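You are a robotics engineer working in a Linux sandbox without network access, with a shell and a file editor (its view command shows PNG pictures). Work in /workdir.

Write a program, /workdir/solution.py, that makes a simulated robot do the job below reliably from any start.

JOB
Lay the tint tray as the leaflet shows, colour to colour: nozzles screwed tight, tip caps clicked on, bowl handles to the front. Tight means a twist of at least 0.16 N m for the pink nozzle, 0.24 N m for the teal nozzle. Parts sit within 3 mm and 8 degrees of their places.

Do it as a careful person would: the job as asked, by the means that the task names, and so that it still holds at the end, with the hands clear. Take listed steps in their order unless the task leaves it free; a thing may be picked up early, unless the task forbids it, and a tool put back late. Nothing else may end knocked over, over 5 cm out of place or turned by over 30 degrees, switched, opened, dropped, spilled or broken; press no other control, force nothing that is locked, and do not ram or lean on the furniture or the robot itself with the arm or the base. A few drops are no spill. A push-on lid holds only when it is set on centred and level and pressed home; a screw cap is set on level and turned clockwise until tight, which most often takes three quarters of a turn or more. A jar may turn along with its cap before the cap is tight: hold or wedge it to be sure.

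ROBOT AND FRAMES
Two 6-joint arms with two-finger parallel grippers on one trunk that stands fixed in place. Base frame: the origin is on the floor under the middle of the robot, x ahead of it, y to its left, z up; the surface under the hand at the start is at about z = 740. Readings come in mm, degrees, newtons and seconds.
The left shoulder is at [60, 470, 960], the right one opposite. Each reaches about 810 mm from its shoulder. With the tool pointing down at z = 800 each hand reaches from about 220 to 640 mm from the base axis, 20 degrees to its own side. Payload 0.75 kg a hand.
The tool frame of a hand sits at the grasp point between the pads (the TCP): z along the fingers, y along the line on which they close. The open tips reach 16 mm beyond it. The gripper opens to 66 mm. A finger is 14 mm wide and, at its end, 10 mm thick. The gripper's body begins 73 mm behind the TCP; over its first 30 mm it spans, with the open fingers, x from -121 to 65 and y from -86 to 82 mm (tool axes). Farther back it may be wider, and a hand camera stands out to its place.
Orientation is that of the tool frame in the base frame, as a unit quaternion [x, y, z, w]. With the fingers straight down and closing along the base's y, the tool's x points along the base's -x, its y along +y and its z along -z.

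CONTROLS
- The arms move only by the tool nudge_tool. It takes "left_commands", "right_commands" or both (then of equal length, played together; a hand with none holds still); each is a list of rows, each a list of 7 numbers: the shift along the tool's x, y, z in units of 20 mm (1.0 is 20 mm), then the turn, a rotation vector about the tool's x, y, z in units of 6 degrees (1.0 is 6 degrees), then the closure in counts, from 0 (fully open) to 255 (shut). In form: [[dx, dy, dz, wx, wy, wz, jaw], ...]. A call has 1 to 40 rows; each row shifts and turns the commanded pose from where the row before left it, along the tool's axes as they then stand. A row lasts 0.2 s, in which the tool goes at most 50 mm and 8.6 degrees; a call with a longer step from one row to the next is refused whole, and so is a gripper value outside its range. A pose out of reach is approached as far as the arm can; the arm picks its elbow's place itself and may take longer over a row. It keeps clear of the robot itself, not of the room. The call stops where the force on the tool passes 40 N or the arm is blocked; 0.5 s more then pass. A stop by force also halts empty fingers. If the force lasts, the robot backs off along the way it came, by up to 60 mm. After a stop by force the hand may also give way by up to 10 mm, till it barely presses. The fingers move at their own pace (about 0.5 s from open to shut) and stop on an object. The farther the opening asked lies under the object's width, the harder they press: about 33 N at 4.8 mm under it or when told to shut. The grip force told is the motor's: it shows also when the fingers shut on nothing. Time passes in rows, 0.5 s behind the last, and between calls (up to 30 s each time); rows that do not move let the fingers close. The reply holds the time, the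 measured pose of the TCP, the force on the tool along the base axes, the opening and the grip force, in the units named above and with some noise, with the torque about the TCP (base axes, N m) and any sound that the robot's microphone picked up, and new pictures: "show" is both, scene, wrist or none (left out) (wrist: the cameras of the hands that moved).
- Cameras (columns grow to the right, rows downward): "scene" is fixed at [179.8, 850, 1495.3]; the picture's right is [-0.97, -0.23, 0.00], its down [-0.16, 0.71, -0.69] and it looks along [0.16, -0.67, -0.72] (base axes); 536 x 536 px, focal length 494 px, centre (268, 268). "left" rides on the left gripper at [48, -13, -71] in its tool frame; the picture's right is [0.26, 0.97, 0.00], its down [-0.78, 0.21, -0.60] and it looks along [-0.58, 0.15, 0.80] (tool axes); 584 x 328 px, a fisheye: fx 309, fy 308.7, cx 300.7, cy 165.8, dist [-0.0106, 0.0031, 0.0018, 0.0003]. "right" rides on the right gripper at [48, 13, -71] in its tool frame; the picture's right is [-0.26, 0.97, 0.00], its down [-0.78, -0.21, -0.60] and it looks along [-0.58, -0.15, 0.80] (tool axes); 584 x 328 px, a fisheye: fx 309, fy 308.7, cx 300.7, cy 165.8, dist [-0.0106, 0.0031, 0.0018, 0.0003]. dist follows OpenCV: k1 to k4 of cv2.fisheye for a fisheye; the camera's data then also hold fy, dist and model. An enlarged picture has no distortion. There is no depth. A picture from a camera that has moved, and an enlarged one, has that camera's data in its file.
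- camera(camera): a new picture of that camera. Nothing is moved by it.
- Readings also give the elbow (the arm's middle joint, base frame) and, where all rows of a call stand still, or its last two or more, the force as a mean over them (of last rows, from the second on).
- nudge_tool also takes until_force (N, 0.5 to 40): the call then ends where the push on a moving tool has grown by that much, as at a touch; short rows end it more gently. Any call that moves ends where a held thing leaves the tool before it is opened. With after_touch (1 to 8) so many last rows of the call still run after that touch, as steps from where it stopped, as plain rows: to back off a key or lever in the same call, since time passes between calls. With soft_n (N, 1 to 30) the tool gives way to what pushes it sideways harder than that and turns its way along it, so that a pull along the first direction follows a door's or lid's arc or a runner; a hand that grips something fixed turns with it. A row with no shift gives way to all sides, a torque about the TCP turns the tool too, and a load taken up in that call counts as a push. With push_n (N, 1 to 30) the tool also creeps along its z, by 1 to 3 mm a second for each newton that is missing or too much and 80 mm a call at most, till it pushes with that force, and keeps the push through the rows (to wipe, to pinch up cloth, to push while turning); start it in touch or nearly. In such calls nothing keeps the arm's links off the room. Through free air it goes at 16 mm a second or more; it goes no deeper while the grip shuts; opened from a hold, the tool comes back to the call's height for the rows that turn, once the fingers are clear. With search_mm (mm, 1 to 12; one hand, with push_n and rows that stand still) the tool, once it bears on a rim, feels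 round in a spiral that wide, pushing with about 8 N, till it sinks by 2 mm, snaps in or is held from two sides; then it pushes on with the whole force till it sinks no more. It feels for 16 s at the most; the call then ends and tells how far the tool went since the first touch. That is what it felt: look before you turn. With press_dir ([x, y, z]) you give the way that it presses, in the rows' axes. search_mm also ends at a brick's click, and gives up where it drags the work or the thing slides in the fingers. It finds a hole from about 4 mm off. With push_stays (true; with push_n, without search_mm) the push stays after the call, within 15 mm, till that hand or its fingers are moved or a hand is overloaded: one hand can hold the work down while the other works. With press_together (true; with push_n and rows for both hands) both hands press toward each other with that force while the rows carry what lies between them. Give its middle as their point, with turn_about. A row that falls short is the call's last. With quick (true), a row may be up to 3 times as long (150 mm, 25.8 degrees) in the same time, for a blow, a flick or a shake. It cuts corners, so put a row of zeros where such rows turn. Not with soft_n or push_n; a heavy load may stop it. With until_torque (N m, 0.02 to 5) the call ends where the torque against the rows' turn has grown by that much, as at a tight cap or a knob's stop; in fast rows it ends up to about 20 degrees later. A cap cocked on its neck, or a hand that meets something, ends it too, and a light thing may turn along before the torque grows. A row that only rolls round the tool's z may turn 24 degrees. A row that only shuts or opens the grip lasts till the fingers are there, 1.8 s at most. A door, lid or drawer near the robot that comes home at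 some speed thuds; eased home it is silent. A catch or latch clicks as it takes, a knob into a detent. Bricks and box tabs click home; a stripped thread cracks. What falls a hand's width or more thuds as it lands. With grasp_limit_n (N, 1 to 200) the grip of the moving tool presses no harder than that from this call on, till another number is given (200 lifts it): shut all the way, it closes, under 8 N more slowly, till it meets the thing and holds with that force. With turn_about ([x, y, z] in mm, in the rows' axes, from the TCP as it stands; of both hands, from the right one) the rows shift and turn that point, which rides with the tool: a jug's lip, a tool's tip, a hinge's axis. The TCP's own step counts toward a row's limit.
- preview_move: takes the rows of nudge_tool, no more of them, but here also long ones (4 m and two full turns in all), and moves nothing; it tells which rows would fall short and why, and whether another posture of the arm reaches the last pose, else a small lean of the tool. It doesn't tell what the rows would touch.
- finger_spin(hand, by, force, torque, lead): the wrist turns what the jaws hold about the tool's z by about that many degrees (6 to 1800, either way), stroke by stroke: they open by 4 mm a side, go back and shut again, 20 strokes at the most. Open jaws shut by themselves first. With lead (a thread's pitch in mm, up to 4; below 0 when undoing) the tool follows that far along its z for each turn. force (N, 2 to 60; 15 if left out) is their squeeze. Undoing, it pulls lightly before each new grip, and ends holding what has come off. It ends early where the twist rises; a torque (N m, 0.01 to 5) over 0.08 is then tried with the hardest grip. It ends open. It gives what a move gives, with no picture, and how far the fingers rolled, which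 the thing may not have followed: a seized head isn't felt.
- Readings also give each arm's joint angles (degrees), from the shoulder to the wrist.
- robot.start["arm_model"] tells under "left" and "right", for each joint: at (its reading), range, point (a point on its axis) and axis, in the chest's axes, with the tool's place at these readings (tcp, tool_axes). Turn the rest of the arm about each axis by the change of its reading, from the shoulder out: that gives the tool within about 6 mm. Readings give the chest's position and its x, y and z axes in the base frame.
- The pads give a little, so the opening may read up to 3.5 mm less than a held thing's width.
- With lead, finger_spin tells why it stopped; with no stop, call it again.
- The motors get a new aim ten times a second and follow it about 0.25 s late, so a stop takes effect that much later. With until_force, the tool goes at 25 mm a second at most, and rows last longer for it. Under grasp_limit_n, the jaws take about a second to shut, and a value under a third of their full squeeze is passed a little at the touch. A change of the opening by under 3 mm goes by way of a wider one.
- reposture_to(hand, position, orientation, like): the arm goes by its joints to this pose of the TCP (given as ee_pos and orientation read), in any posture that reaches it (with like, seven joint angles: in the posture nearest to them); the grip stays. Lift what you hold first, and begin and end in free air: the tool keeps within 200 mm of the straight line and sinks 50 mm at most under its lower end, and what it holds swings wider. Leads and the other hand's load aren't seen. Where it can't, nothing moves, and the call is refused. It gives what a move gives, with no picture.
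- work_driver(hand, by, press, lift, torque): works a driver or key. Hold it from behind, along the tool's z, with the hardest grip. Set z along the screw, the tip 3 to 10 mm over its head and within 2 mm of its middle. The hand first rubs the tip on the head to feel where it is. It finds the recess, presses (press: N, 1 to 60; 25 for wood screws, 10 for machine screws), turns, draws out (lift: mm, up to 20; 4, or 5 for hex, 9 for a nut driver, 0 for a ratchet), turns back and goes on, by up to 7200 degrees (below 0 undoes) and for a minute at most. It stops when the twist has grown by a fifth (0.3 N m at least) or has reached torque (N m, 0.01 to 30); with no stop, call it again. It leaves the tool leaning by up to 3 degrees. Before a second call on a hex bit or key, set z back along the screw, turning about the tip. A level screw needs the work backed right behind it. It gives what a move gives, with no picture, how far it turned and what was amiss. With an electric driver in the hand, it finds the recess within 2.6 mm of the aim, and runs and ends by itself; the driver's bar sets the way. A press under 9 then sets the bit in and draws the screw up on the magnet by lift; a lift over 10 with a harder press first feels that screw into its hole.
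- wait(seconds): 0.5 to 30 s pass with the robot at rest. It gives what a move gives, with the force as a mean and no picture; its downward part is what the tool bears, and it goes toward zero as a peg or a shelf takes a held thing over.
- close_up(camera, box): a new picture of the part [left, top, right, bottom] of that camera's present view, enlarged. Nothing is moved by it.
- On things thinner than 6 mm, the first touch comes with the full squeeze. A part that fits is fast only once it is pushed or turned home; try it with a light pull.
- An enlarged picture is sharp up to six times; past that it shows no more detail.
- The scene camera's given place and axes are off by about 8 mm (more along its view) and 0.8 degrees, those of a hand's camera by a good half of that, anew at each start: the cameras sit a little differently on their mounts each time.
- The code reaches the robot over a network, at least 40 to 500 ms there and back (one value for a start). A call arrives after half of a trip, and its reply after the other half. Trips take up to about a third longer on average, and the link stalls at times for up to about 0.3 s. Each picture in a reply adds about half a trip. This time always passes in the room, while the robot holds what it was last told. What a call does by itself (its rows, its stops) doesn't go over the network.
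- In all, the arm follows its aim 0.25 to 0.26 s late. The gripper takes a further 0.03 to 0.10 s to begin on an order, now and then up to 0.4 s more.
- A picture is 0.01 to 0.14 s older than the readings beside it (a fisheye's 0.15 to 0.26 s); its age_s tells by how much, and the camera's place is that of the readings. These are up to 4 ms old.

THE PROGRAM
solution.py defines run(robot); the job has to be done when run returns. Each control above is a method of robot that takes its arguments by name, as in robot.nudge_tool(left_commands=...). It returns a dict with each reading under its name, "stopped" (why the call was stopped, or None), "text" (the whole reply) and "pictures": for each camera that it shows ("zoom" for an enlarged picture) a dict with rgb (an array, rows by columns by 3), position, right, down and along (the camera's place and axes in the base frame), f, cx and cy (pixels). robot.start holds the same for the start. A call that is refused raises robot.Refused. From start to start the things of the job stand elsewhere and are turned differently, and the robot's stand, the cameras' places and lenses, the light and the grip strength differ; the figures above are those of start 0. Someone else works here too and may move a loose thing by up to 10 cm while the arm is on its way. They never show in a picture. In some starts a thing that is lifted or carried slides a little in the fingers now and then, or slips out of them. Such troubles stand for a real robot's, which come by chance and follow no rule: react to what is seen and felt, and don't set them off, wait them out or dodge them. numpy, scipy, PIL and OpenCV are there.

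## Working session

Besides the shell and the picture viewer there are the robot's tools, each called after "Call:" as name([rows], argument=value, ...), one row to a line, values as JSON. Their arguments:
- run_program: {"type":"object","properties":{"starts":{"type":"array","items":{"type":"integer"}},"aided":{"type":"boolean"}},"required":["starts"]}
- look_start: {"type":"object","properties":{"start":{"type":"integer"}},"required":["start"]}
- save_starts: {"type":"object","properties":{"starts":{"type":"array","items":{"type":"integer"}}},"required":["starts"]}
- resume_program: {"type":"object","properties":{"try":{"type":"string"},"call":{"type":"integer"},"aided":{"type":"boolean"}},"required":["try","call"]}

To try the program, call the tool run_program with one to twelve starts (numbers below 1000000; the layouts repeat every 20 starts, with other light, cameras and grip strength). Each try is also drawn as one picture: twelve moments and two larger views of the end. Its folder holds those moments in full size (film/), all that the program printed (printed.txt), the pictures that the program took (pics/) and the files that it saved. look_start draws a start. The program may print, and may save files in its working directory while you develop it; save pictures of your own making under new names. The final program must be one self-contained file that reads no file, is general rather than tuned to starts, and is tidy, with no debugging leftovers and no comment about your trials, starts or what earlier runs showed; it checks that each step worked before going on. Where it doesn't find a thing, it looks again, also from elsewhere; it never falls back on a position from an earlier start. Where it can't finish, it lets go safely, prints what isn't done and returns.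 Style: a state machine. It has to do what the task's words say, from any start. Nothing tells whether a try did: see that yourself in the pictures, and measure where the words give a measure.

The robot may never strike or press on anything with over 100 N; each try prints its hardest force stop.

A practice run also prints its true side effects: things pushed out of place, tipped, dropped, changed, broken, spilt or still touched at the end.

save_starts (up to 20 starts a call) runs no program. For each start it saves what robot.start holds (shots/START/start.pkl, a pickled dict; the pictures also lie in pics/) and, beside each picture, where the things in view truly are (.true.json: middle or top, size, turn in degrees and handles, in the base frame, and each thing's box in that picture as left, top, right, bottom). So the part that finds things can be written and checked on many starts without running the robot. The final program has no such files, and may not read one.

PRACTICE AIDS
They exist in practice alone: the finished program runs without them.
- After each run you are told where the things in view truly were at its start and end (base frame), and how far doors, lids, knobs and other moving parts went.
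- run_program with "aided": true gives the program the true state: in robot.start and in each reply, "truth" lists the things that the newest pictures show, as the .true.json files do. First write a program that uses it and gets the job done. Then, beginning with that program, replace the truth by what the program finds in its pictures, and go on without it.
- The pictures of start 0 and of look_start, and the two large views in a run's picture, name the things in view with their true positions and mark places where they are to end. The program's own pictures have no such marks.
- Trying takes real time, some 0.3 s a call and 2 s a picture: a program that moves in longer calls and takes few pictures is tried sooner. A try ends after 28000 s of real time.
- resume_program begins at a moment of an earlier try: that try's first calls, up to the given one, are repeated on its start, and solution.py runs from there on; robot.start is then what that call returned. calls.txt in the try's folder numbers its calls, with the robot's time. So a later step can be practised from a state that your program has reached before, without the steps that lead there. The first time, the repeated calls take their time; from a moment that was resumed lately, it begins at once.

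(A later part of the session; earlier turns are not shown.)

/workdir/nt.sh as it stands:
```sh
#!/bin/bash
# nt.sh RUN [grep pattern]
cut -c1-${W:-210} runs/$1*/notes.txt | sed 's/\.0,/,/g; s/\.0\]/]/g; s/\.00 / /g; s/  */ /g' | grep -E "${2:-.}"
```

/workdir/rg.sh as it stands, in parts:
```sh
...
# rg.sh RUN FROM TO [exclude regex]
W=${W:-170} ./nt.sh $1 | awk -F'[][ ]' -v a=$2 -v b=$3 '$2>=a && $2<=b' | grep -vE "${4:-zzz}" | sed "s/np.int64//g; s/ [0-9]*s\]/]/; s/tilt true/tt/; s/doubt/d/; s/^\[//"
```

Call:
run_program(starts=[21,25,26,28,54,36,39,87,71,57,78,70], aided=true)

```text
start 21: the program ran to its end; ended at 1238 s after 384 calls; force stops 0; side effects: lay bottle teal is still touched; picture: runs/038_start21/film.png
truly, at the start (base frame, mm): tint tray middle [411.0, 118.0, 766.0], turned -87.0 degrees; pink colour bowl middle [597.0, 439.0, 766.0], turned -171.0 degrees; pink banded bottle middle [676.0, -8.0, 797.0], turned -122.0 degrees; pink tint tube middle [348.0, -178.0, 750.0], turned -14.0 degrees; pink colour brush middle [562.0, 222.0, 753.0], turned -177.0 degrees; teal colour bowl middle [399.0, 409.0, 766.0], turned 85.0 degrees; teal banded bottle middle [663.0, -155.0, 797.0], turned -153.0 degrees; teal tint tube middle [427.0, -137.0, 750.0], turned 1.0 degrees; teal colour brush middle [617.0, 194.0, 753.0], turned -177.0 degrees; pink nozzle middle [575.0, -127.0, 765.0], turned -96.0 degrees; pink tip cap middle [527.0, -119.0, 749.0], turned -98.0 degrees; teal nozzle middle [550.0, -212.0, 765.0], turned -114.0 degrees; teal tip cap middle [489.0, -105.0, 749.0], turned -115.0 degrees; brush rest middle [589.0, 208.0, 745.0], turned -88.0 degrees
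truly, at the end (base frame, mm): tint tray middle [411.0, 118.0, 766.0], turned -87.0 degrees; pink colour bowl middle [597.0, 439.0, 766.0], turned -171.0 degrees; pink banded bottle middle [472.0, 157.0, 804.0], turned -34.0 degrees; pink tint tube middle [348.0, -178.0, 750.0], turned -14.0 degrees; pink colour brush middle [562.0, 222.0, 753.0], turned -177.0 degrees; teal colour bowl middle [399.0, 409.0, 766.0], turned 85.0 degrees; teal banded bottle middle [81.0, 26.0, 890.0], turned -165.0 degrees; teal tint tube middle [427.0, -137.0, 750.0], turned 1.0 degrees; teal colour brush middle [617.0, 194.0, 753.0], turned -177.0 degrees; pink nozzle middle [575.0, -127.0, 765.0], turned -96.0 degrees; pink tip cap middle [527.0, -119.0, 749.0], turned -98.0 degrees; teal nozzle middle [550.0, -212.0, 765.0], turned -114.0 degrees; teal tip cap middle [489.0, -105.0, 749.0], turned -115.0 degrees; pink mailer right front ear middle [354.0, 763.0, 741.0], turned to -0.0 degrees (shut 90.0, open 0.0)
truly, parts that move: pink mailer right inner wall turns from 90 (shut) to 0 (open) degrees: -0 at the start, -0 to -0 on the way, -0 at the end; pink mailer right front ear turns from 90 (shut) to 0 (open) degrees: -0 at the start, -0 to -0 on the way, -0 at the end; pink mailer front wall turns from 90 (shut) to 0 (open) degrees: 0 at the start, 0 to 0 on the way, 0 at the end; pink mailer right wall top turns from 90 (shut) to 0 (open) degrees: -0 at the start, -0 to -0 on the way, -0 at the end
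Trouble: the right arm finds no free way
Trouble: the right arm finds no free way
Trouble: the teal bottle sits askew in the fingers
Trouble: the teal brush is not where it was
Trouble: the teal brush is not where it was
Trouble: there is no way to carry the teal bottle
Trouble: there is no way to carry the teal bottle
Trouble: there is no way to carry the teal bottle
Trouble: there is no way to carry the teal bottle
Trouble: there is no way to carry the teal bottle
Trouble: there is no way to carry the teal bottle
Trouble: there is no way to carry the teal bottle
Trouble: there is no way to carry the teal bottle
Trouble: there is no way to carry the teal bottle
Trouble: there is no way to carry the teal bottle
Trouble: there is no way to carry the teal bottle
Trouble: there is no way to carry the teal bottle
Trouble: there is no way to carry the teal bottle
Trouble: there is no way to carry the teal bottle
Trouble: there is no way to carry the teal bottle
Trouble: there is no way to carry the teal bottle
Trouble: there is no way to carry the teal bottle
Trouble: there is no way to carry the teal bottle
Trouble: there is no way to carry the teal bottle
Not done: teal bottle, pink nozzle, teal nozzle, pink tip cap, teal tip cap, pink tube, teal tube, pink brush, teal brush, pink bowl, teal bowl

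start 25: the program ran to its end; ended at 2342 s after 1191 calls; force stops 0; side effects: none; picture: runs/038_start25/film.png
truly, at the start (base frame, mm): tint tray middle [375.0, 60.0, 766.0], turned -90.0 degrees; pink colour bowl middle [506.0, 335.0, 766.0], turned -10.0 degrees; pink banded bottle middle [555.0, -80.0, 797.0], turned 19.0 degrees; pink tint tube middle [277.0, -227.0, 750.0], turned 5.0 degrees; pink colour brush middle [531.0, 91.0, 753.0], turned -177.0 degrees; teal colour bowl middle [346.0, 353.0, 766.0], turned 96.0 degrees; teal banded bottle middle [662.0, -177.0, 797.0], turned 50.0 degrees; teal tint tube middle [371.0, -201.0, 750.0], turned 0.0 degrees; teal colour brush middle [587.0, 64.0, 753.0], turned -177.0 degrees; pink nozzle middle [533.0, -173.0, 765.0], turned -148.0 degrees; pink tip cap middle [437.0, -200.0, 749.0], turned -116.0 degrees; teal nozzle middle [481.0, -260.0, 765.0], turned -80.0 degrees; teal tip cap middle [532.0, -253.0, 749.0], turned -99.0 degrees; brush rest middle [559.0, 77.0, 745.0], turned -87.0 degrees
truly, at the end (base frame, mm): tint tray middle [375.0, 60.0, 766.0], turned -90.0 degrees; pink colour bowl middle [323.0, 139.0, 773.0], turned -179.0 degrees; pink banded bottle middle [437.0, 97.0, 804.0], turned -96.0 degrees; pink tint tube middle [441.0, 152.0, 807.0], turned 0.0 degrees; pink colour brush middle [432.0, 200.0, 842.0], turned -2.0 degrees; teal colour bowl middle [322.0, -20.0, 773.0], turned 180.0 degrees; teal banded bottle middle [437.0, 24.0, 804.0], turned -63.0 degrees; teal tint tube middle [440.0, -32.0, 807.0], turned -178.0 degrees; teal colour brush middle [435.0, -81.0, 842.0], turned -180.0 degrees; pink nozzle middle [437.0, 97.0, 872.0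], turned 140.0 degrees; pink tip cap middle [437.0, 97.0, 895.0], turned -2.0 degrees; teal nozzle middle [437.0, 24.0, 872.0], turned -124.0 degrees; teal tip cap middle [437.0, 24.0, 895.0], turned 5.0 degrees; pink mailer right front ear middle [305.0, 712.0, 741.0], turned to -0.0 degrees (shut 90.0, open 0.0); pink mailer front wall middle [303.0, 820.0, 741.0], turned to 0.0 degrees (shut 90.0, open 0.0); pink mailer right outer wall middle [385.0, 701.0, 741.0], turned to -0.0 degrees (shut 90.0, open 0.0)
truly, parts that move: pink mailer right front ear turns from 90 (shut) to 0 (open) degrees: -0 at the start, -0 to -0 on the way, -0 at the end; pink mailer front wall turns from 90 (shut) to 0 (open) degrees: 0 at the start, 0 to 0 on the way, 0 at the end; pink mailer right outer wall turns from 90 (shut) to 0 (open) degrees: -0 at the start, -0 to -0 on the way, -0 at the end; pink mailer right inner wall turns from 90 (shut) to 0 (open) degrees: -0 at the start, -0 to -0 on the way, -0 at the end; pink mailer right wall top turns from 90 (shut) to 0 (open) degrees: -0 at the start, -0 to -0 on the way, -0 at the end
Trouble: the fingers do not get round the teal bottle
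The tray is laid.

start 26: the program ran to its end; ended at 2055 s after 1098 calls; force stops 0; side effects: none; picture: runs/038_start26/film.png
truly, at the start (base frame, mm): tint tray middle [364.0, 52.0, 766.0], turned -89.0 degrees; pink colour bowl middle [529.0, 332.0, 766.0], turned -28.0 degrees; pink banded bottle middle [579.0, -139.0, 797.0], turned -68.0 degrees; pink tint tube middle [304.0, -238.0, 750.0], turned -9.0 degrees; pink colour brush middle [519.0, 75.0, 753.0], turned 174.0 degrees; teal colour bowl middle [340.0, 387.0, 766.0], turned -143.0 degrees; teal banded bottle middle [661.0, -148.0, 797.0], turned 94.0 degrees; teal tint tube middle [378.0, -190.0, 750.0], turned 0.0 degrees; teal colour brush middle [569.0, 40.0, 753.0], turned 174.0 degrees; pink nozzle middle [473.0, -190.0, 765.0], turned -89.0 degrees; pink tip cap middle [325.0, -141.0, 749.0], turned -84.0 degrees; teal nozzle middle [502.0, -116.0, 765.0], turned -95.0 degrees; teal tip cap middle [535.0, -205.0, 749.0], turned -120.0 degrees; brush rest middle [544.0, 57.0, 745.0], turned -96.0 degrees; tint tray leaflet middle [737.0, 205.0, 873.0], turned -91.0 degrees
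truly, at the end (base frame, mm): tint tray middle [364.0, 52.0, 766.0], turned -89.0 degrees; pink colour bowl middle [311.0, 132.0, 773.0], turned -178.0 degrees; pink banded bottle middle [426.0, 90.0, 804.0], turned -142.0 degrees; pink tint tube middle [429.0, 145.0, 807.0], turned 1.0 degrees; pink colour brush middle [425.0, 192.0, 842.0], turned 1.0 degrees; teal colour bowl middle [313.0, -29.0, 773.0], turned -179.0 degrees; teal banded bottle middle [427.0, 18.0, 804.0], turned 41.0 degrees; teal tint tube middle [432.0, -39.0, 807.0], turned -179.0 degrees; teal colour brush middle [423.0, -88.0, 842.0], turned 178.0 degrees; pink nozzle middle [426.0, 90.0, 872.0], turned -66.0 degrees; pink tip cap middle [426.0, 90.0, 895.0], turned -55.0 degrees; teal nozzle middle [427.0, 18.0, 872.0], turned 158.0 degrees; teal tip cap middle [427.0, 18.0, 895.0], turned -17.0 degrees; pink mailer right front ear middle [305.0, 712.0, 741.0], turned to -0.0 degrees (shut 90.0, open 0.0); pink mailer front wall middle [303.0, 820.0, 741.0], turned to 0.0 degrees (shut 90.0, open 0.0); pink mailer right outer wall middle [385.0, 701.0, 741.0], turned to -0.0 degrees (shut 90.0, open 0.0)
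truly, parts that move: pink mailer right front ear turns from 90 (shut) to 0 (open) degrees: -0 at the start, -0 to -0 on the way, -0 at the end; pink mailer front wall turns from 90 (shut) to 0 (open) degrees: 0 at the start, 0 to 0 on the way, 0 at the end; pink mailer right outer wall turns from 90 (shut) to 0 (open) degrees: -0 at the start, -0 to -0 on the way, -0 at the end; pink mailer right inner wall turns from 90 (shut) to 0 (open) degrees: -0 at the start, -0 to -0 on the way, -0 at the end; pink mailer right lid wing turns from 90 (shut) to 0 (open) degrees: 0 at the start, 0 to 0 on the way, 0 at the end; pink mailer right wall top turns from 90 (shut) to 0 (open) degrees: -0 at the start, -0 to -0 on the way, -0 at the end
The tray is laid.

start 28: the program ran to its end; ended at 1681 s after 670 calls; force stops 1, the hardest at 40 N; side effects: none; picture: runs/038_start28/film.png
truly, at the start (base frame, mm): tint tray middle [303.0, 209.0, 766.0], turned -89.0 degrees; pink colour bowl middle [482.0, 469.0, 766.0], turned -97.0 degrees; pink banded bottle middle [478.0, 56.0, 797.0], turned 21.0 degrees; pink tint tube middle [228.0, -87.0, 750.0], turned -1.0 degrees; pink colour brush middle [464.0, 246.0, 753.0], turned 173.0 degrees; teal colour bowl middle [316.0, 520.0, 766.0], turned 6.0 degrees; teal banded bottle middle [591.0, 10.0, 797.0], turned 165.0 degrees; teal tint tube middle [303.0, -59.0, 750.0], turned -6.0 degrees; teal colour brush middle [514.0, 209.0, 753.0], turned 173.0 degrees; pink nozzle middle [479.0, -22.0, 765.0], turned 173.0 degrees; pink tip cap middle [410.0, -38.0, 749.0], turned -95.0 degrees; teal nozzle middle [451.0, -114.0, 765.0], turned -69.0 degrees; teal tip cap middle [377.0, -24.0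, 749.0], turned -84.0 degrees; brush rest middle [489.0, 228.0, 745.0], turned -97.0 degrees
truly, at the end (base frame, mm): tint tray middle [303.0, 209.0, 766.0], turned -89.0 degrees; pink colour bowl middle [473.0, 462.0, 766.0], turned -98.0 degrees; pink banded bottle middle [364.0, 247.0, 804.0], turned 79.0 degrees; pink tint tube middle [522.0, 516.0, 799.0], turned 145.0 degrees; pink colour brush middle [464.0, 246.0, 753.0], turned 173.0 degrees; teal colour bowl middle [316.0, 520.0, 766.0], turned 6.0 degrees; teal banded bottle middle [366.0, 175.0, 804.0], turned 117.0 degrees; teal tint tube middle [303.0, -59.0, 750.0], turned -6.0 degrees; teal colour brush middle [514.0, 209.0, 753.0], turned 173.0 degrees; pink nozzle middle [364.0, 247.0, 872.0], turned -119.0 degrees; pink tip cap middle [410.0, -38.0, 749.0], turned -95.0 degrees; teal nozzle middle [366.0, 175.0, 872.0], turned -123.0 degrees; teal tip cap middle [366.0, 175.0, 895.0], turned 110.0 degrees; pink mailer right front ear middle [254.0, 863.0, 741.0], turned to -0.0 degrees (shut 90.0, open 0.0); pink mailer right inner wall middle [335.0, 784.0, 741.0], turned to -0.0 degrees (shut 90.0, open 0.0); pink mailer right wall top middle [335.0, 817.0, 741.0], turned to -0.0 degrees (shut 90.0, open 0.0)
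truly, parts that move: pink mailer right front ear turns from 90 (shut) to 0 (open) degrees: -0 at the start, -0 to -0 on the way, -0 at the end; pink mailer right inner wall turns from 90 (shut) to 0 (open) degrees: -0 at the start, -0 to -0 on the way, -0 at the end; pink mailer right wall top turns from 90 (shut) to 0 (open) degrees: -0 at the start, -0 to -0 on the way, -0 at the end
Trouble: there is no way to carry the pink tip cap
Trouble: there is no way to carry the pink tip cap
Trouble: the pink tube sits askew in the fingers
Trouble: there is no way to carry the pink tube
Trouble: there is no way to carry the pink tube
Trouble: there is no way to carry the pink tube
Trouble: the pink tube sits askew in the fingers
Trouble: there is no way to carry the pink tube
Trouble: there is no way to carry the pink tube
Trouble: there is no way to carry the pink tube
Trouble: there is no way to carry the pink tube
Trouble: there is no way to carry the pink tube
Trouble: there is no way to carry the pink tube
Trouble: there is no way to carry the pink tube
Trouble: there is no way to carry the pink tube
Trouble: there is no way to carry the pink tube
Trouble: there is no way to carry the pink tube
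Trouble: there is no way to carry the pink tube
Trouble: there is no way to carry the pink tube
Trouble: there is no way to carry the pink tube
Trouble: there is no way to carry the pink tube
Trouble: there is no way to carry the pink tube
Trouble: there is no way to carry the pink tube
Trouble: there is no way to carry the pink tube
Not done: pink tip cap, pink tube, teal tube, pink brush, teal brush, pink bowl, teal bowl

start 54: the program ran to its end; ended at 2130 s after 1183 calls; force stops 0; side effects: none; picture: runs/038_start54/film.png
truly, at the start (base frame, mm): tint tray middle [420.0, 47.0, 766.0], turned -86.0 degrees; pink colour bowl middle [605.0, 363.0, 766.0], turned 2.0 degrees; pink banded bottle middle [613.0, -236.0, 797.0], turned 27.0 degrees; pink tint tube middle [331.0, -213.0, 750.0], turned 6.0 degrees; pink colour brush middle [577.0, 85.0, 753.0], turned -173.0 degrees; teal colour bowl middle [389.0, 328.0, 766.0], turned 27.0 degrees; teal banded bottle middle [611.0, -146.0, 797.0], turned -145.0 degrees; teal tint tube middle [410.0, -242.0, 750.0], turned -1.0 degrees; teal colour brush middle [634.0, 61.0, 753.0], turned -173.0 degrees; pink nozzle middle [570.0, -78.0, 765.0], turned -77.0 degrees; pink tip cap middle [450.0, -154.0, 749.0], turned -121.0 degrees; teal nozzle middle [543.0, -227.0, 765.0], turned -43.0 degrees; teal tip cap middle [534.0, -157.0, 749.0], turned -49.0 degrees; brush rest middle [606.0, 73.0, 745.0], turned -84.0 degrees
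truly, at the end (base frame, mm): tint tray middle [421.0, 47.0, 766.0], turned -86.0 degrees; pink colour bowl middle [363.0, 123.0, 773.0], turned -176.0 degrees; pink banded bottle middle [481.0, 87.0, 804.0], turned 9.0 degrees; pink tint tube middle [331.0, -213.0, 750.0], turned 6.0 degrees; pink colour brush middle [473.0, 189.0, 842.0], turned 4.0 degrees; teal colour bowl middle [374.0, -37.0, 773.0], turned -176.0 degrees; teal banded bottle middle [485.0, 15.0, 804.0], turned 112.0 degrees; teal tint tube middle [493.0, -40.0, 807.0], turned -175.0 degrees; teal colour brush middle [493.0, -88.0, 842.0], turned -177.0 degrees; pink nozzle middle [481.0, 87.0, 872.0], turned 135.0 degrees; pink tip cap middle [481.0, 87.0, 895.0], turned -36.0 degrees; teal nozzle middle [485.0, 15.0, 872.0], turned -68.0 degrees; teal tip cap middle [485.0, 15.0, 895.0], turned 4.0 degrees; pink mailer right front ear middle [355.0, 712.0, 741.0], turned to -0.0 degrees (shut 90.0, open 0.0); pink mailer front wall middle [353.0, 820.0, 741.0], turned to 0.0 degrees (shut 90.0, open 0.0)
truly, parts that move: pink mailer right front ear turns from 90 (shut) to 0 (open) degrees: -0 at the start, -0 to -0 on the way, -0 at the end; pink mailer front wall turns from 90 (shut) to 0 (open) degrees: 0 at the start, 0 to 0 on the way, 0 at the end; pink mailer right inner wall turns from 90 (shut) to 0 (open) degrees: -0 at the start, -0 to -0 on the way, -0 at the end; pink mailer right wall top turns from 90 (shut) to 0 (open) degrees: -0 at the start, -0 to -0 on the way, -0 at the end
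Trouble: the teal tip cap is not where it was
Trouble: the teal tip cap is not where it was
Trouble: the teal tip cap does not click on
Trouble: there is no way to carry the pink tube
Trouble: there is no way to carry the pink tube
Not done: pink tube

start 36: the program ran to its end; ended at 1984 s after 1121 calls; force stops 0; side effects: none; picture: runs/038_start36/film.png
truly, at the start (base frame, mm): tint tray middle [356.0, 47.0, 766.0], turned -92.0 degrees; pink colour bowl middle [514.0, 303.0, 766.0], turned -17.0 degrees; pink banded bottle middle [560.0, -96.0, 797.0], turned -150.0 degrees; pink tint tube middle [290.0, -205.0, 750.0], turned 16.0 degrees; pink colour brush middle [515.0, 95.0, 753.0], turned 176.0 degrees; teal colour bowl middle [332.0, 336.0, 766.0], turned 9.0 degrees; teal banded bottle middle [671.0, -163.0, 797.0], turned -8.0 degrees; teal tint tube middle [371.0, -215.0, 750.0], turned -4.0 degrees; teal colour brush middle [566.0, 60.0, 753.0], turned 176.0 degrees; pink nozzle middle [536.0, -194.0, 765.0], turned 176.0 degrees; pink tip cap middle [435.0, -170.0, 749.0], turned -68.0 degrees; teal nozzle middle [519.0, -263.0, 765.0], turned -62.0 degrees; teal tip cap middle [465.0, -208.0, 749.0], turned -97.0 degrees; brush rest middle [541.0, 78.0, 745.0], turned -95.0 degrees; tint tray leaflet middle [751.0, 151.0, 873.0], turned -81.0 degrees
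truly, at the end (base frame, mm): tint tray middle [357.0, 48.0, 766.0], turned -93.0 degrees; pink colour bowl middle [310.0, 129.0, 773.0], turned 178.0 degrees; pink banded bottle middle [421.0, 82.0, 804.0], turned 113.0 degrees; pink tint tube middle [428.0, 136.0, 807.0], turned -3.0 degrees; pink colour brush middle [426.0, 185.0, 842.0], turned -2.0 degrees; teal colour bowl middle [302.0, -31.0, 773.0], turned 177.0 degrees; teal banded bottle middle [418.0, 9.0, 804.0], turned -111.0 degrees; teal tint tube middle [419.0, -47.0, 807.0], turned 174.0 degrees; teal colour brush middle [408.0, -93.0, 842.0], turned 176.0 degrees; pink nozzle middle [421.0, 82.0, 872.0], turned -179.0 degrees; pink tip cap middle [421.0, 82.0, 895.0], turned 83.0 degrees; teal nozzle middle [418.0, 9.0, 872.0], turned -122.0 degrees; teal tip cap middle [418.0, 9.0, 895.0], turned 47.0 degrees; pink mailer right front ear middle [305.0, 712.0, 741.0], turned to -0.0 degrees (shut 90.0, open 0.0); pink mailer front wall middle [303.0, 820.0, 741.0], turned to 0.0 degrees (shut 90.0, open 0.0); pink mailer right outer wall middle [385.0, 701.0, 741.0], turned to -0.0 degrees (shut 90.0, open 0.0)
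truly, parts that move: pink mailer right front ear turns from 90 (shut) to 0 (open) degrees: -0 at the start, -0 to -0 on the way, -0 at the end; pink mailer front wall turns from 90 (shut) to 0 (open) degrees: 0 at the start, 0 to 0 on the way, 0 at the end; pink mailer right outer wall turns from 90 (shut) to 0 (open) degrees: -0 at the start, -0 to -0 on the way, -0 at the end; pink mailer right inner wall turns from 90 (shut) to 0 (open) degrees: -0 at the start, -0 to -0 on the way, -0 at the end; pink mailer right lid wing turns from 90 (shut) to 0 (open) degrees: 0 at the start, 0 to 0 on the way, 0 at the end; pink mailer right wall top turns from 90 (shut) to 0 (open) degrees: -0 at the start, -0 to -0 on the way, -0 at the end
Trouble: the fingers do not get round the teal bottle
Trouble: the teal bowl is not where it was
The tray is laid.

start 39: the program ran to its end; ended at 1995 s after 995 calls; force stops 0; side effects: none; picture: runs/038_start39/film.png
truly, at the start (base frame, mm): tint tray middle [313.0, 207.0, 766.0], turned -85.0 degrees; pink colour bowl middle [479.0, 517.0, 766.0], turned -118.0 degrees; pink banded bottle middle [510.0, 65.0, 797.0], turned -6.0 degrees; pink tint tube middle [239.0, -49.0, 750.0], turned -14.0 degrees; pink colour brush middle [489.0, 287.0, 753.0], turned 177.0 degrees; teal colour bowl middle [291.0, 508.0, 766.0], turned 15.0 degrees; teal banded bottle middle [598.0, 68.0, 797.0], turned 116.0 degrees; teal tint tube middle [324.0, -80.0, 750.0], turned 3.0 degrees; teal colour brush middle [542.0, 254.0, 753.0], turned 177.0 degrees; pink nozzle middle [442.0, -10.0, 765.0], turned -77.0 degrees; pink tip cap middle [483.0, -5.0, 749.0], turned 8.0 degrees; teal nozzle middle [529.0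, -49.0, 765.0], turned -75.0 degrees; teal tip cap middle [413.0, -87.0, 749.0], turned 118.0 degrees; brush rest middle [516.0, 270.0, 745.0], turned -93.0 degrees; tint tray leaflet middle [687.0, 376.0, 873.0], turned -88.0 degrees
truly, at the end (base frame, mm): tint tray middle [313.0, 207.0, 766.0], turned -85.0 degrees; pink colour bowl middle [255.0, 281.0, 773.0], turned -173.0 degrees; pink banded bottle middle [371.0, 249.0, 804.0], turned 41.0 degrees; pink tint tube middle [370.0, 305.0, 807.0], turned 8.0 degrees; pink colour brush middle [357.0, 353.0, 842.0], turned -174.0 degrees; teal colour bowl middle [269.0, 121.0, 773.0], turned -175.0 degrees; teal banded bottle middle [378.0, 178.0, 804.0], turned 85.0 degrees; teal tint tube middle [388.0, 121.0, 807.0], turned -174.0 degrees; teal colour brush middle [388.0, 71.0, 842.0], turned -177.0 degrees; pink nozzle middle [371.0, 249.0, 872.0], turned -21.0 degrees; pink tip cap middle [371.0, 249.0, 895.0], turned -145.0 degrees; teal nozzle middle [378.0, 178.0, 872.0], turned 50.0 degrees; teal tip cap middle [378.0, 178.0, 895.0], turned 34.0 degrees; pink mailer right front ear middle [255.0, 862.0, 741.0], turned to -0.0 degrees (shut 90.0, open 0.0); pink mailer right inner wall middle [335.0, 784.0, 741.0], turned to -0.0 degrees (shut 90.0, open 0.0); pink mailer right wall top middle [335.0, 817.0, 741.0], turned to -0.0 degrees (shut 90.0, open 0.0)
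truly, parts that move: pink mailer right front ear turns from 90 (shut) to 0 (open) degrees: -0 at the start, -0 to -0 on the way, -0 at the end; pink mailer right inner wall turns from 90 (shut) to 0 (open) degrees: -0 at the start, -0 to -0 on the way, -0 at the end; pink mailer right wall top turns from 90 (shut) to 0 (open) degrees: -0 at the start, -0 to -0 on the way, -0 at the end
The tray is laid.

start 87: the program ran to its end; ended at 2611 s after 1267 calls; force stops 0; side effects: none; picture: runs/038_start87/film.png
truly, at the start (base frame, mm): tint tray middle [472.0, 57.0, 766.0], turned -87.0 degrees; pink colour bowl middle [640.0, 413.0, 766.0], turned 13.0 degrees; pink banded bottle middle [666.0, -72.0, 797.0], turned -38.0 degrees; pink tint tube middle [399.0, -211.0, 750.0], turned 9.0 degrees; pink colour brush middle [639.0, 143.0, 753.0], turned -175.0 degrees; teal colour bowl middle [464.0, 338.0, 766.0], turned 23.0 degrees; teal banded bottle middle [655.0, -227.0, 797.0], turned 70.0 degrees; teal tint tube middle [471.0, -201.0, 750.0], turned 0.0 degrees; teal colour brush middle [695.0, 117.0, 753.0], turned -175.0 degrees; pink nozzle middle [630.0, -143.0, 765.0], turned -122.0 degrees; pink tip cap middle [517.0, -164.0, 749.0], turned -4.0 degrees; teal nozzle middle [557.0, -170.0, 765.0], turned -87.0 degrees; teal tip cap middle [574.0, -217.0, 749.0], turned 122.0 degrees; brush rest middle [667.0, 130.0, 745.0], turned -86.0 degrees
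truly, at the end (base frame, mm): tint tray middle [470.0, 56.0, 766.0], turned -88.0 degrees; pink colour bowl middle [416.0, 133.0, 773.0], turned -178.0 degrees; pink banded bottle middle [531.0, 93.0, 804.0], turned -166.0 degrees; pink tint tube middle [533.0, 150.0, 807.0], turned 2.0 degrees; pink colour brush middle [528.0, 196.0, 842.0], turned 2.0 degrees; teal colour bowl middle [422.0, -27.0, 773.0], turned -177.0 degrees; teal banded bottle middle [534.0, 22.0, 804.0], turned -30.0 degrees; teal tint tube middle [540.0, -34.0, 807.0], turned -178.0 degrees; teal colour brush middle [533.0, -82.0, 842.0], turned -179.0 degrees; pink nozzle middle [531.0, 93.0, 872.0], turned 108.0 degrees; pink tip cap middle [531.0, 93.0, 895.0], turned 21.0 degrees; teal nozzle middle [534.0, 22.0, 872.0], turned -157.0 degrees; teal tip cap middle [534.0, 22.0, 895.0], turned -149.0 degrees
truly, parts that move: pink mailer right inner wall turns from 90 (shut) to 0 (open) degrees: -0 at the start, -0 to -0 on the way, -0 at the end; pink mailer right wall top turns from 90 (shut) to 0 (open) degrees: -0 at the start, -0 to -0 on the way, -0 at the end
The tray is laid.

start 71: the program ran to its end; ended at 2822 s after 1346 calls; force stops 0; side effects: none; picture: runs/038_start71/film.png
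truly, at the start (base frame, mm): tint tray middle [377.0, 160.0, 766.0], turned -90.0 degrees; pink colour bowl middle [580.0, 396.0, 766.0], turned 22.0 degrees; pink banded bottle middle [682.0, -93.0, 797.0], turned 85.0 degrees; pink tint tube middle [277.0, -128.0, 750.0], turned -4.0 degrees; pink colour brush middle [567.0, 184.0, 753.0], turned -177.0 degrees; teal colour bowl middle [358.0, 447.0, 766.0], turned 38.0 degrees; teal banded bottle middle [528.0, -9.0, 797.0], turned -106.0 degrees; teal tint tube middle [361.0, -107.0, 750.0], turned -10.0 degrees; teal colour brush middle [623.0, 157.0, 753.0], turned -177.0 degrees; pink nozzle middle [549.0, -72.0, 765.0], turned 160.0 degrees; pink tip cap middle [427.0, -46.0, 749.0], turned 172.0 degrees; teal nozzle middle [554.0, -123.0, 765.0], turned -88.0 degrees; teal tip cap middle [445.0, -112.0, 749.0], turned -91.0 degrees; brush rest middle [595.0, 171.0, 745.0], turned -87.0 degrees
truly, at the end (base frame, mm): tint tray middle [378.0, 160.0, 766.0], turned -90.0 degrees; pink colour bowl middle [327.0, 239.0, 773.0], turned -180.0 degrees; pink banded bottle middle [439.0, 196.0, 804.0], turned 100.0 degrees; pink tint tube middle [444.0, 251.0, 807.0], turned 0.0 degrees; pink colour brush middle [440.0, 300.0, 842.0], turned 0.0 degrees; teal colour bowl middle [325.0, 79.0, 773.0], turned -178.0 degrees; teal banded bottle middle [439.0, 124.0, 804.0], turned -168.0 degrees; teal tint tube middle [443.0, 68.0, 807.0], turned 180.0 degrees; teal colour brush middle [439.0, 20.0, 842.0], turned 180.0 degrees; pink nozzle middle [439.0, 196.0, 872.0], turned -57.0 degrees; pink tip cap middle [439.0, 196.0, 895.0], turned 148.0 degrees; teal nozzle middle [439.0, 124.0, 872.0], turned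 164.0 degrees; teal tip cap middle [439.0, 124.0, 895.0], turned -34.0 degrees; pink mailer right front ear middle [304.0, 813.0, 741.0], turned to -0.0 degrees (shut 90.0, open 0.0); pink mailer right inner wall middle [385.0, 734.0, 741.0], turned to -0.0 degrees (shut 90.0, open 0.0)
truly, parts that move: pink mailer right inner wall turns from 90 (shut) to 0 (open) degrees: -0 at the start, -0 to -0 on the way, -0 at the end; pink mailer right front ear turns from 90 (shut) to 0 (open) degrees: -0 at the start, -0 to -0 on the way, -0 at the end; pink mailer right wall top turns from 90 (shut) to 0 (open) degrees: -0 at the start, -0 to -0 on the way, -0 at the end
The tray is laid.

start 57: the program ran to its end; ended at 2135 s after 1150 calls; force stops 0; side effects: none; picture: runs/038_start57/film.png
truly, at the start (base frame, mm): tint tray middle [374.0, 156.0, 766.0], turned -94.0 degrees; pink colour bowl middle [561.0, 470.0, 766.0], turned 83.0 degrees; pink banded bottle middle [560.0, -10.0, 797.0], turned -38.0 degrees; pink tint tube middle [304.0, -126.0, 750.0], turned 0.0 degrees; pink colour brush middle [548.0, 176.0, 753.0], turned -175.0 degrees; teal colour bowl middle [409.0, 461.0, 766.0], turned 102.0 degrees; teal banded bottle middle [543.0, -167.0, 797.0], turned -167.0 degrees; teal tint tube middle [375.0, -142.0, 750.0], turned -2.0 degrees; teal colour brush middle [604.0, 151.0, 753.0], turned -175.0 degrees; pink nozzle middle [487.0, -49.0, 765.0], turned -92.0 degrees; pink tip cap middle [432.0, -87.0, 749.0], turned -89.0 degrees; teal nozzle middle [562.0, -99.0, 765.0], turned -83.0 degrees; teal tip cap middle [482.0, -100.0, 749.0], turned -87.0 degrees; brush rest middle [576.0, 164.0, 745.0], turned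 -86.0 degrees
truly, at the end (base frame, mm): tint tray middle [374.0, 155.0, 766.0], turned -94.0 degrees; pink colour bowl middle [328.0, 238.0, 773.0], turned 177.0 degrees; pink banded bottle middle [438.0, 188.0, 804.0], turned 97.0 degrees; pink tint tube middle [446.0, 243.0, 807.0], turned -3.0 degrees; pink colour brush middle [446.0, 290.0, 842.0], turned -3.0 degrees; teal colour bowl middle [317.0, 78.0, 773.0], turned 178.0 degrees; teal banded bottle middle [434.0, 116.0, 804.0], turned 143.0 degrees; teal tint tube middle [434.0, 59.0, 807.0], turned 180.0 degrees; teal colour brush middle [428.0, 11.0, 842.0], turned 171.0 degrees; pink nozzle middle [438.0, 188.0, 872.0], turned -87.0 degrees; pink tip cap middle [438.0, 188.0, 895.0], turned -175.0 degrees; teal nozzle middle [434.0, 116.0, 872.0], turned -84.0 degrees; teal tip cap middle [434.0, 116.0, 895.0], turned -6.0 degrees; pink mailer right front ear middle [304.0, 813.0, 741.0], turned to -0.0 degrees (shut 90.0, open 0.0); pink mailer right inner wall middle [385.0, 734.0, 741.0], turned to -0.0 degrees (shut 90.0, open 0.0)
truly, parts that move: pink mailer right front ear turns from 90 (shut) to 0 (open) degrees: -0 at the start, -0 to -0 on the way, -0 at the end; pink mailer right inner wall turns from 90 (shut) to 0 (open) degrees: -0 at the start, -0 to -0 on the way, -0 at the end; pink mailer right wall top turns from 90 (shut) to 0 (open) degrees: -0 at the start, -0 to -0 on the way, -0 at the end
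Trouble: the left arm was stopped: stopped in row 27 (left hand): the held thing left the tool; the commanded pose is now the measured one
The tray is laid.

start 78: the program ran to its end; ended at 2757 s after 1441 calls; force stops 0; side effects: none; picture: runs/038_start78/film.png
truly, at the start (base frame, mm): tint tray middle [375.0, 145.0, 766.0], turned -93.0 degrees; pink colour bowl middle [518.0, 439.0, 766.0], turned 30.0 degrees; pink banded bottle middle [680.0, -144.0, 797.0], turned -87.0 degrees; pink tint tube middle [298.0, -176.0, 750.0], turned -5.0 degrees; pink colour brush middle [523.0, 156.0, 753.0], turned -178.0 degrees; teal colour bowl middle [340.0, 410.0, 766.0], turned 1.0 degrees; teal banded bottle middle [533.0, -9.0, 797.0], turned -95.0 degrees; teal tint tube middle [370.0, -146.0, 750.0], turned -5.0 degrees; teal colour brush middle [578.0, 127.0, 753.0], turned -178.0 degrees; pink nozzle middle [534.0, -91.0, 765.0], turned -118.0 degrees; pink tip cap middle [391.0, -59.0, 749.0], turned -111.0 degrees; teal nozzle middle [449.0, -72.0, 765.0], turned -77.0 degrees; teal tip cap middle [524.0, -162.0, 749.0], turned -107.0 degrees; brush rest middle [551.0, 142.0, 745.0], turned -89.0 degrees
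truly, at the end (base frame, mm): tint tray middle [377.0, 145.0, 766.0], turned -93.0 degrees; pink colour bowl middle [329.0, 227.0, 773.0], turned 178.0 degrees; pink banded bottle middle [440.0, 178.0, 804.0], turned 61.0 degrees; pink tint tube middle [447.0, 233.0, 807.0], turned -3.0 degrees; pink colour brush middle [443.0, 284.0, 842.0], turned -1.0 degrees; teal colour bowl middle [320.0, 68.0, 773.0], turned 176.0 degrees; teal banded bottle middle [437.0, 105.0, 804.0], turned -105.0 degrees; teal tint tube middle [438.0, 50.0, 807.0], turned -3.0 degrees; teal colour brush middle [431.0, 0.0, 842.0], turned -4.0 degrees; pink nozzle middle [440.0, 178.0, 872.0], turned -164.0 degrees; pink tip cap middle [440.0, 178.0, 895.0], turned -88.0 degrees; teal nozzle middle [437.0, 105.0, 872.0], turned -129.0 degrees; teal tip cap middle [437.0, 105.0, 895.0], turned -10.0 degrees; pink mailer right front ear middle [305.0, 762.0, 741.0], turned to -0.0 degrees (shut 90.0, open 0.0); pink mailer front wall middle [303.0, 870.0, 741.0], turned to 0.0 degrees (shut 90.0, open 0.0); pink mailer right inner wall middle [385.0, 684.0, 741.0], turned to -0.0 degrees (shut 90.0, open 0.0)
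truly, parts that move: pink mailer right front ear turns from 90 (shut) to 0 (open) degrees: -0 at the start, -0 to -0 on the way, -0 at the end; pink mailer front wall turns from 90 (shut) to 0 (open) degrees: 0 at the start, 0 to 0 on the way, 0 at the end; pink mailer right inner wall turns from 90 (shut) to 0 (open) degrees: -0 at the start, -0 to -0 on the way, -0 at the end; pink mailer right wall top turns from 90 (shut) to 0 (open) degrees: -0 at the start, -0 to -0 on the way, -0 at the end; pink mailer right outer wall turns from 90 (shut) to 0 (open) degrees: -0 at the start, -0 to -0 on the way, -0 at the end
Trouble: the pink nozzle is not where it was
The tray is laid.

start 70: the program ran to its end; ended at 2539 s after 1258 calls; force stops 0; side effects: none; picture: runs/038_start70/film.png
truly, at the start (base frame, mm): tint tray middle [330.0, 193.0, 766.0], turned -89.0 degrees; pink colour bowl middle [477.0, 448.0, 766.0], turned 14.0 degrees; pink banded bottle middle [635.0, -83.0, 797.0], turned -56.0 degrees; pink tint tube middle [237.0, -57.0, 750.0], turned 12.0 degrees; pink colour brush middle [481.0, 209.0, 753.0], turned 178.0 degrees; teal colour bowl middle [295.0, 515.0, 766.0], turned -134.0 degrees; teal banded bottle middle [611.0, 127.0, 797.0], turned -34.0 degrees; teal tint tube middle [327.0, -82.0, 750.0], turned -2.0 degrees; teal colour brush middle [534.0, 177.0, 753.0], turned 178.0 degrees; pink nozzle middle [425.0, -23.0, 765.0], turned -109.0 degrees; pink tip cap middle [461.0, 74.0, 749.0], turned -125.0 degrees; teal nozzle middle [489.0, -90.0, 765.0], turned 27.0 degrees; teal tip cap middle [444.0, -102.0, 749.0], turned -114.0 degrees; brush rest middle [508.0, 193.0, 745.0], turned -92.0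 degrees; tint tray leaflet middle [708.0, 405.0, 873.0], turned -88.0 degrees
truly, at the end (base frame, mm): tint tray middle [330.0, 193.0, 766.0], turned -89.0 degrees; pink colour bowl middle [276.0, 273.0, 773.0], turned 179.0 degrees; pink banded bottle middle [392.0, 230.0, 804.0], turned 114.0 degrees; pink tint tube middle [395.0, 287.0, 807.0], turned 1.0 degrees; pink colour brush middle [388.0, 332.0, 842.0], turned 1.0 degrees; teal colour bowl middle [279.0, 112.0, 773.0], turned -177.0 degrees; teal banded bottle middle [393.0, 158.0, 804.0], turned 46.0 degrees; teal tint tube middle [397.0, 103.0, 807.0], turned -179.0 degrees; teal colour brush middle [393.0, 52.0, 842.0], turned -180.0 degrees; pink nozzle middle [392.0, 230.0, 872.0], turned 7.0 degrees; pink tip cap middle [392.0, 230.0, 895.0], turned -29.0 degrees; teal nozzle middle [393.0, 158.0, 872.0], turned 13.0 degrees; teal tip cap middle [393.0, 158.0, 895.0], turned -172.0 degrees; pink mailer right front ear middle [255.0, 862.0, 741.0], turned to -0.0 degrees (shut 90.0, open 0.0); pink mailer right inner wall middle [335.0, 784.0, 741.0], turned to -0.0 degrees (shut 90.0, open 0.0); pink mailer right wall top middle [335.0, 817.0, 741.0], turned to -0.0 degrees (shut 90.0, open 0.0)
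truly, parts that move: pink mailer right front ear turns from 90 (shut) to 0 (open) degrees: -0 at the start, -0 to -0 on the way, -0 at the end; pink mailer right inner wall turns from 90 (shut) to 0 (open) degrees: -0 at the start, -0 to -0 on the way, -0 at the end; pink mailer right wall top turns from 90 (shut) to 0 (open) degrees: -0 at the start, -0 to -0 on the way, -0 at the end
Trouble: the left arm was stopped: stopped in row 2 (left hand): the held thing left the tool; the commanded pose is now the measured one
The tray is laid.
```

```bash
cd /workdir; grep -l CRASH runs/038*/notes.txt; for s in 21 28 54; do echo "== $s"; ./nt.sh 038_start$s 'PLAN|TROUBLE|placed|DRAW|SWEEP|squints' | sed 's/np.int64//g; s/np.float64//g; s/array//g' | uniq -f2 | cut -c1-170 | awk '!(/no way to carry/ && c++>2) && !(/\[\]/ && d++>2)' ; done; grep -h "END cpu" runs/038*/notes.txt | tr '\n' ' '
```

```text
== 21
[63 171s] PLAN pink bottle [('right', 25, (70), 7.2, 'F')]
[90 243s] squints [0, (1.0956985100474634)]
[90 243s] TROUBLE the right arm finds no free way 
[96 268s] PLAN pink bottle [('right', 27, (0), 5.1, 'F')]
[96 268s] TROUBLE the right arm finds no free way 
[103 297s] PLAN pink bottle [('right', 27, (0), 3.7, ([-10., 0., 7.])), ('left', 0, (315), 1.5, 'F')]
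[133 344s] placed pink bottle False 0.00
[133 344s] PLAN pink bottle [('left', 0, (150), 1.5, 'F')]
[151 398s] squints [0, (0.07346291146841653)]
[176 439s] placed pink bottle True 0.00
[176 439s] PLAN teal bottle [('right', 3, (270), 2.6, 'F')]
[201 485s] squints [0, (1.0956985100474634), (1.101943779307156)]
[201 485s] TROUBLE the teal bottle sits askew in the fingers 
[212 506s] PLAN teal bottle [('right', 27, (0), 11.8, ([ 125., -194., 22.])), ('left', 26, (155), 8, 'F')]
[214 531s] TROUBLE the teal brush is not where it was 
[220 546s] PLAN teal bottle [('right', 27, (0), 14.1, ([ 125., -194., 22.])), ('left', 26, (155), 8.1, 'F')]
[222 573s] TROUBLE the teal brush is not where it was 
[228 588s] PLAN teal bottle []
[228 588s] TROUBLE there is no way to carry the teal bottle 
[235 635s] PLAN teal bottle []
[235 635s] TROUBLE there is no way to carry the teal bottle 
[242 680s] PLAN teal bottle []
[242 680s] TROUBLE there is no way to carry the teal bottle 
== 28
[65 174s] PLAN pink bottle [('left', 0, (330), 1.7, 'F')]
[83 231s] squints [0, (0.12551077076052145)]
[114 280s] placed pink bottle True 0.00
[114 280s] PLAN teal bottle [('left', 3, (240), 2.5, 'F')]
[134 312s] squints [0, (0.12551077076052145), (0.12011029347941093)]
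[164 352s] placed teal bottle True 0.00
[164 352s] PLAN pink nozzle [('left', 4, (90), 2.9, 'F')]
[182 386s] squints [0, (0.12551077076052145), (0.12011029347941093), (0.15007551385779422)]
[204 420s] placed pink nozzle False 0.00
[259 542s] PLAN teal nozzle [('right', 5, (150), 3.3, 'F')]
[312 618s] placed teal nozzle False 0.00
[384 772s] PLAN teal tip cap [('left', 1, (285), 1.9, 'F')]
[403 827s] squints [0, (0.12551077076052145), (0.12011029347941093), (0.15007551385779422), (0.6020851016358909)]
[426 860s] placed teal tip cap True 0.00
[426 860s] PLAN pink tip cap []
[426 860s] TROUBLE there is no way to carry the pink tip cap 
[434 915s] PLAN pink tip cap []
[434 915s] TROUBLE there is no way to carry the pink tip cap 
[440 959s] PLAN pink tube [('left', 53, (135), 14.5, ([ 145., -220., 16.])), ('left', 2, (0), 4.3, 'F')]
[464 1025s] TROUBLE the pink tube sits askew in the fingers 
[475 1051s] PLAN pink tube []
[475 1051s] TROUBLE there is no way to carry the pink tube 
[496 1140s] PLAN pink tube [('left', 68, (0), 4.9, ([ 4., -122., 33.]))]
[501 1164s] TROUBLE the pink tube sits askew in the fingers 
== 54
[63 164s] PLAN pink brush [('left', 11, (180), 5.9, ([ 38., 156., 22.]))]
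[118 263s] placed pink brush False -32.40
[118 263s] PLAN teal brush [('left', 43, (160), 8.8, ([ 38., -156., 22.]))]
[166 346s] placed teal brush False -63.59
[166 346s] PLAN pink bottle [('right', 3, (120), 2.5, 'F')]
[184 395s] squints [0, (0.30528834699393004)]
[228 451s] placed pink bottle True 0.00
[228 451s] PLAN teal bottle [('right', 2, (330), 1.9, 'F')]
[247 483s] squints [0, (0.30528834699393004), (0.25492044590862956)]
[280 525s] placed teal bottle True 0.00
[280 525s] PLAN teal nozzle [('right', 3, (165), 3, 'F')]
[345 621s] placed teal nozzle False 0.00
[451 822s] PLAN pink nozzle [('right', 4, (225), 3.7, 'F')]
[470 858s] squints [0, (0.30528834699393004), (0.25492044590862956), (0.3206607315431634)]
[497 897s] placed pink nozzle False 0.00
[569 1044s] PLAN teal tip cap [('right', 3, (195), 2.6, 'F')]
[574 1081s] TROUBLE the teal tip cap is not where it was 
[581 1098s] PLAN teal tip cap [('right', 3, (165), 2.5, 'F')]
[590 1122s] TROUBLE the teal tip cap is not where it was 
[603 1146s] PLAN teal tip cap [('right', 4, (300), 3.1, 'F')]
[621 1180s] squints [0, (0.30528834699393004), (0.25492044590862956), (0.3206607315431634), (-0.05559731582242611)]
[756 1347s] TROUBLE the teal tip cap does not click on 
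[763 1362s] PLAN teal tip cap [('right', 30, (0), 4.1, 'F')]
[792 1404s] placed teal tip cap True 0.00
[792 1404s] PLAN pink tip cap [('right', 4, (195), 2.9, 'F')]
[810 1431s] squints [0, (0.30528834699393004), (0.25492044590862956), (0.3206607315431634), (-0.05559731582242611), (-0.1903486202760451)]
[837 1467s] placed pink tip cap True 0.00
[837 1467s] PLAN teal tube [('right', 26, (180), 7.6, ([ 128., -295., 16.])), ('right', 0, (0), 3.9, 'F')]
[878 1551s] placed teal tube False -43.16
[878 1551s] PLAN teal tube [('right', 17, (0), 5.4, 'F')]
[943 1643s] placed teal tube True 1.44
[943 1643s] PLAN pink tube []
[943 1643s] TROUBLE there is no way to carry the pink tube 
[950 1686s] PLAN pink tube []
[950 1686s] TROUBLE there is no way to carry the pink tube 
[956 1722s] PLAN teal brush [('right', 13, (180), 2.7, 'F')]
[1016 1832s] placed teal brush True -0.50
[1016 1832s] PLAN pink brush [('left', 13, (180), 2.8, 'F')]
[1075 1926s] placed pink brush True -0.37
[1075 1926s] PLAN teal bowl [('left', 1, (315), 2.2, 'F')]
[1122 2016s] placed teal bowl True 0.42
[1122 2016s] PLAN pink bowl [('left', 5, (90), 2.2, 'F')]
[1175 2098s] placed pink bowl True -0.49
[384 1238s] END cpu 576 [1191 2342s] END cpu 606 [1098 2055s] END cpu 495 [670 1680s] END cpu 1047 [1121 1984s] END cpu 508 [995 1994s] END cpu 826 [1183 2130s] END cpu 679 [1150 2135s] END cpu 646 [1258 2538s] END cpu 1178 [1346 2822s] END cpu 986 [1441 2757s] END cpu 1207 [1267 2611s] END cpu 557 
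```

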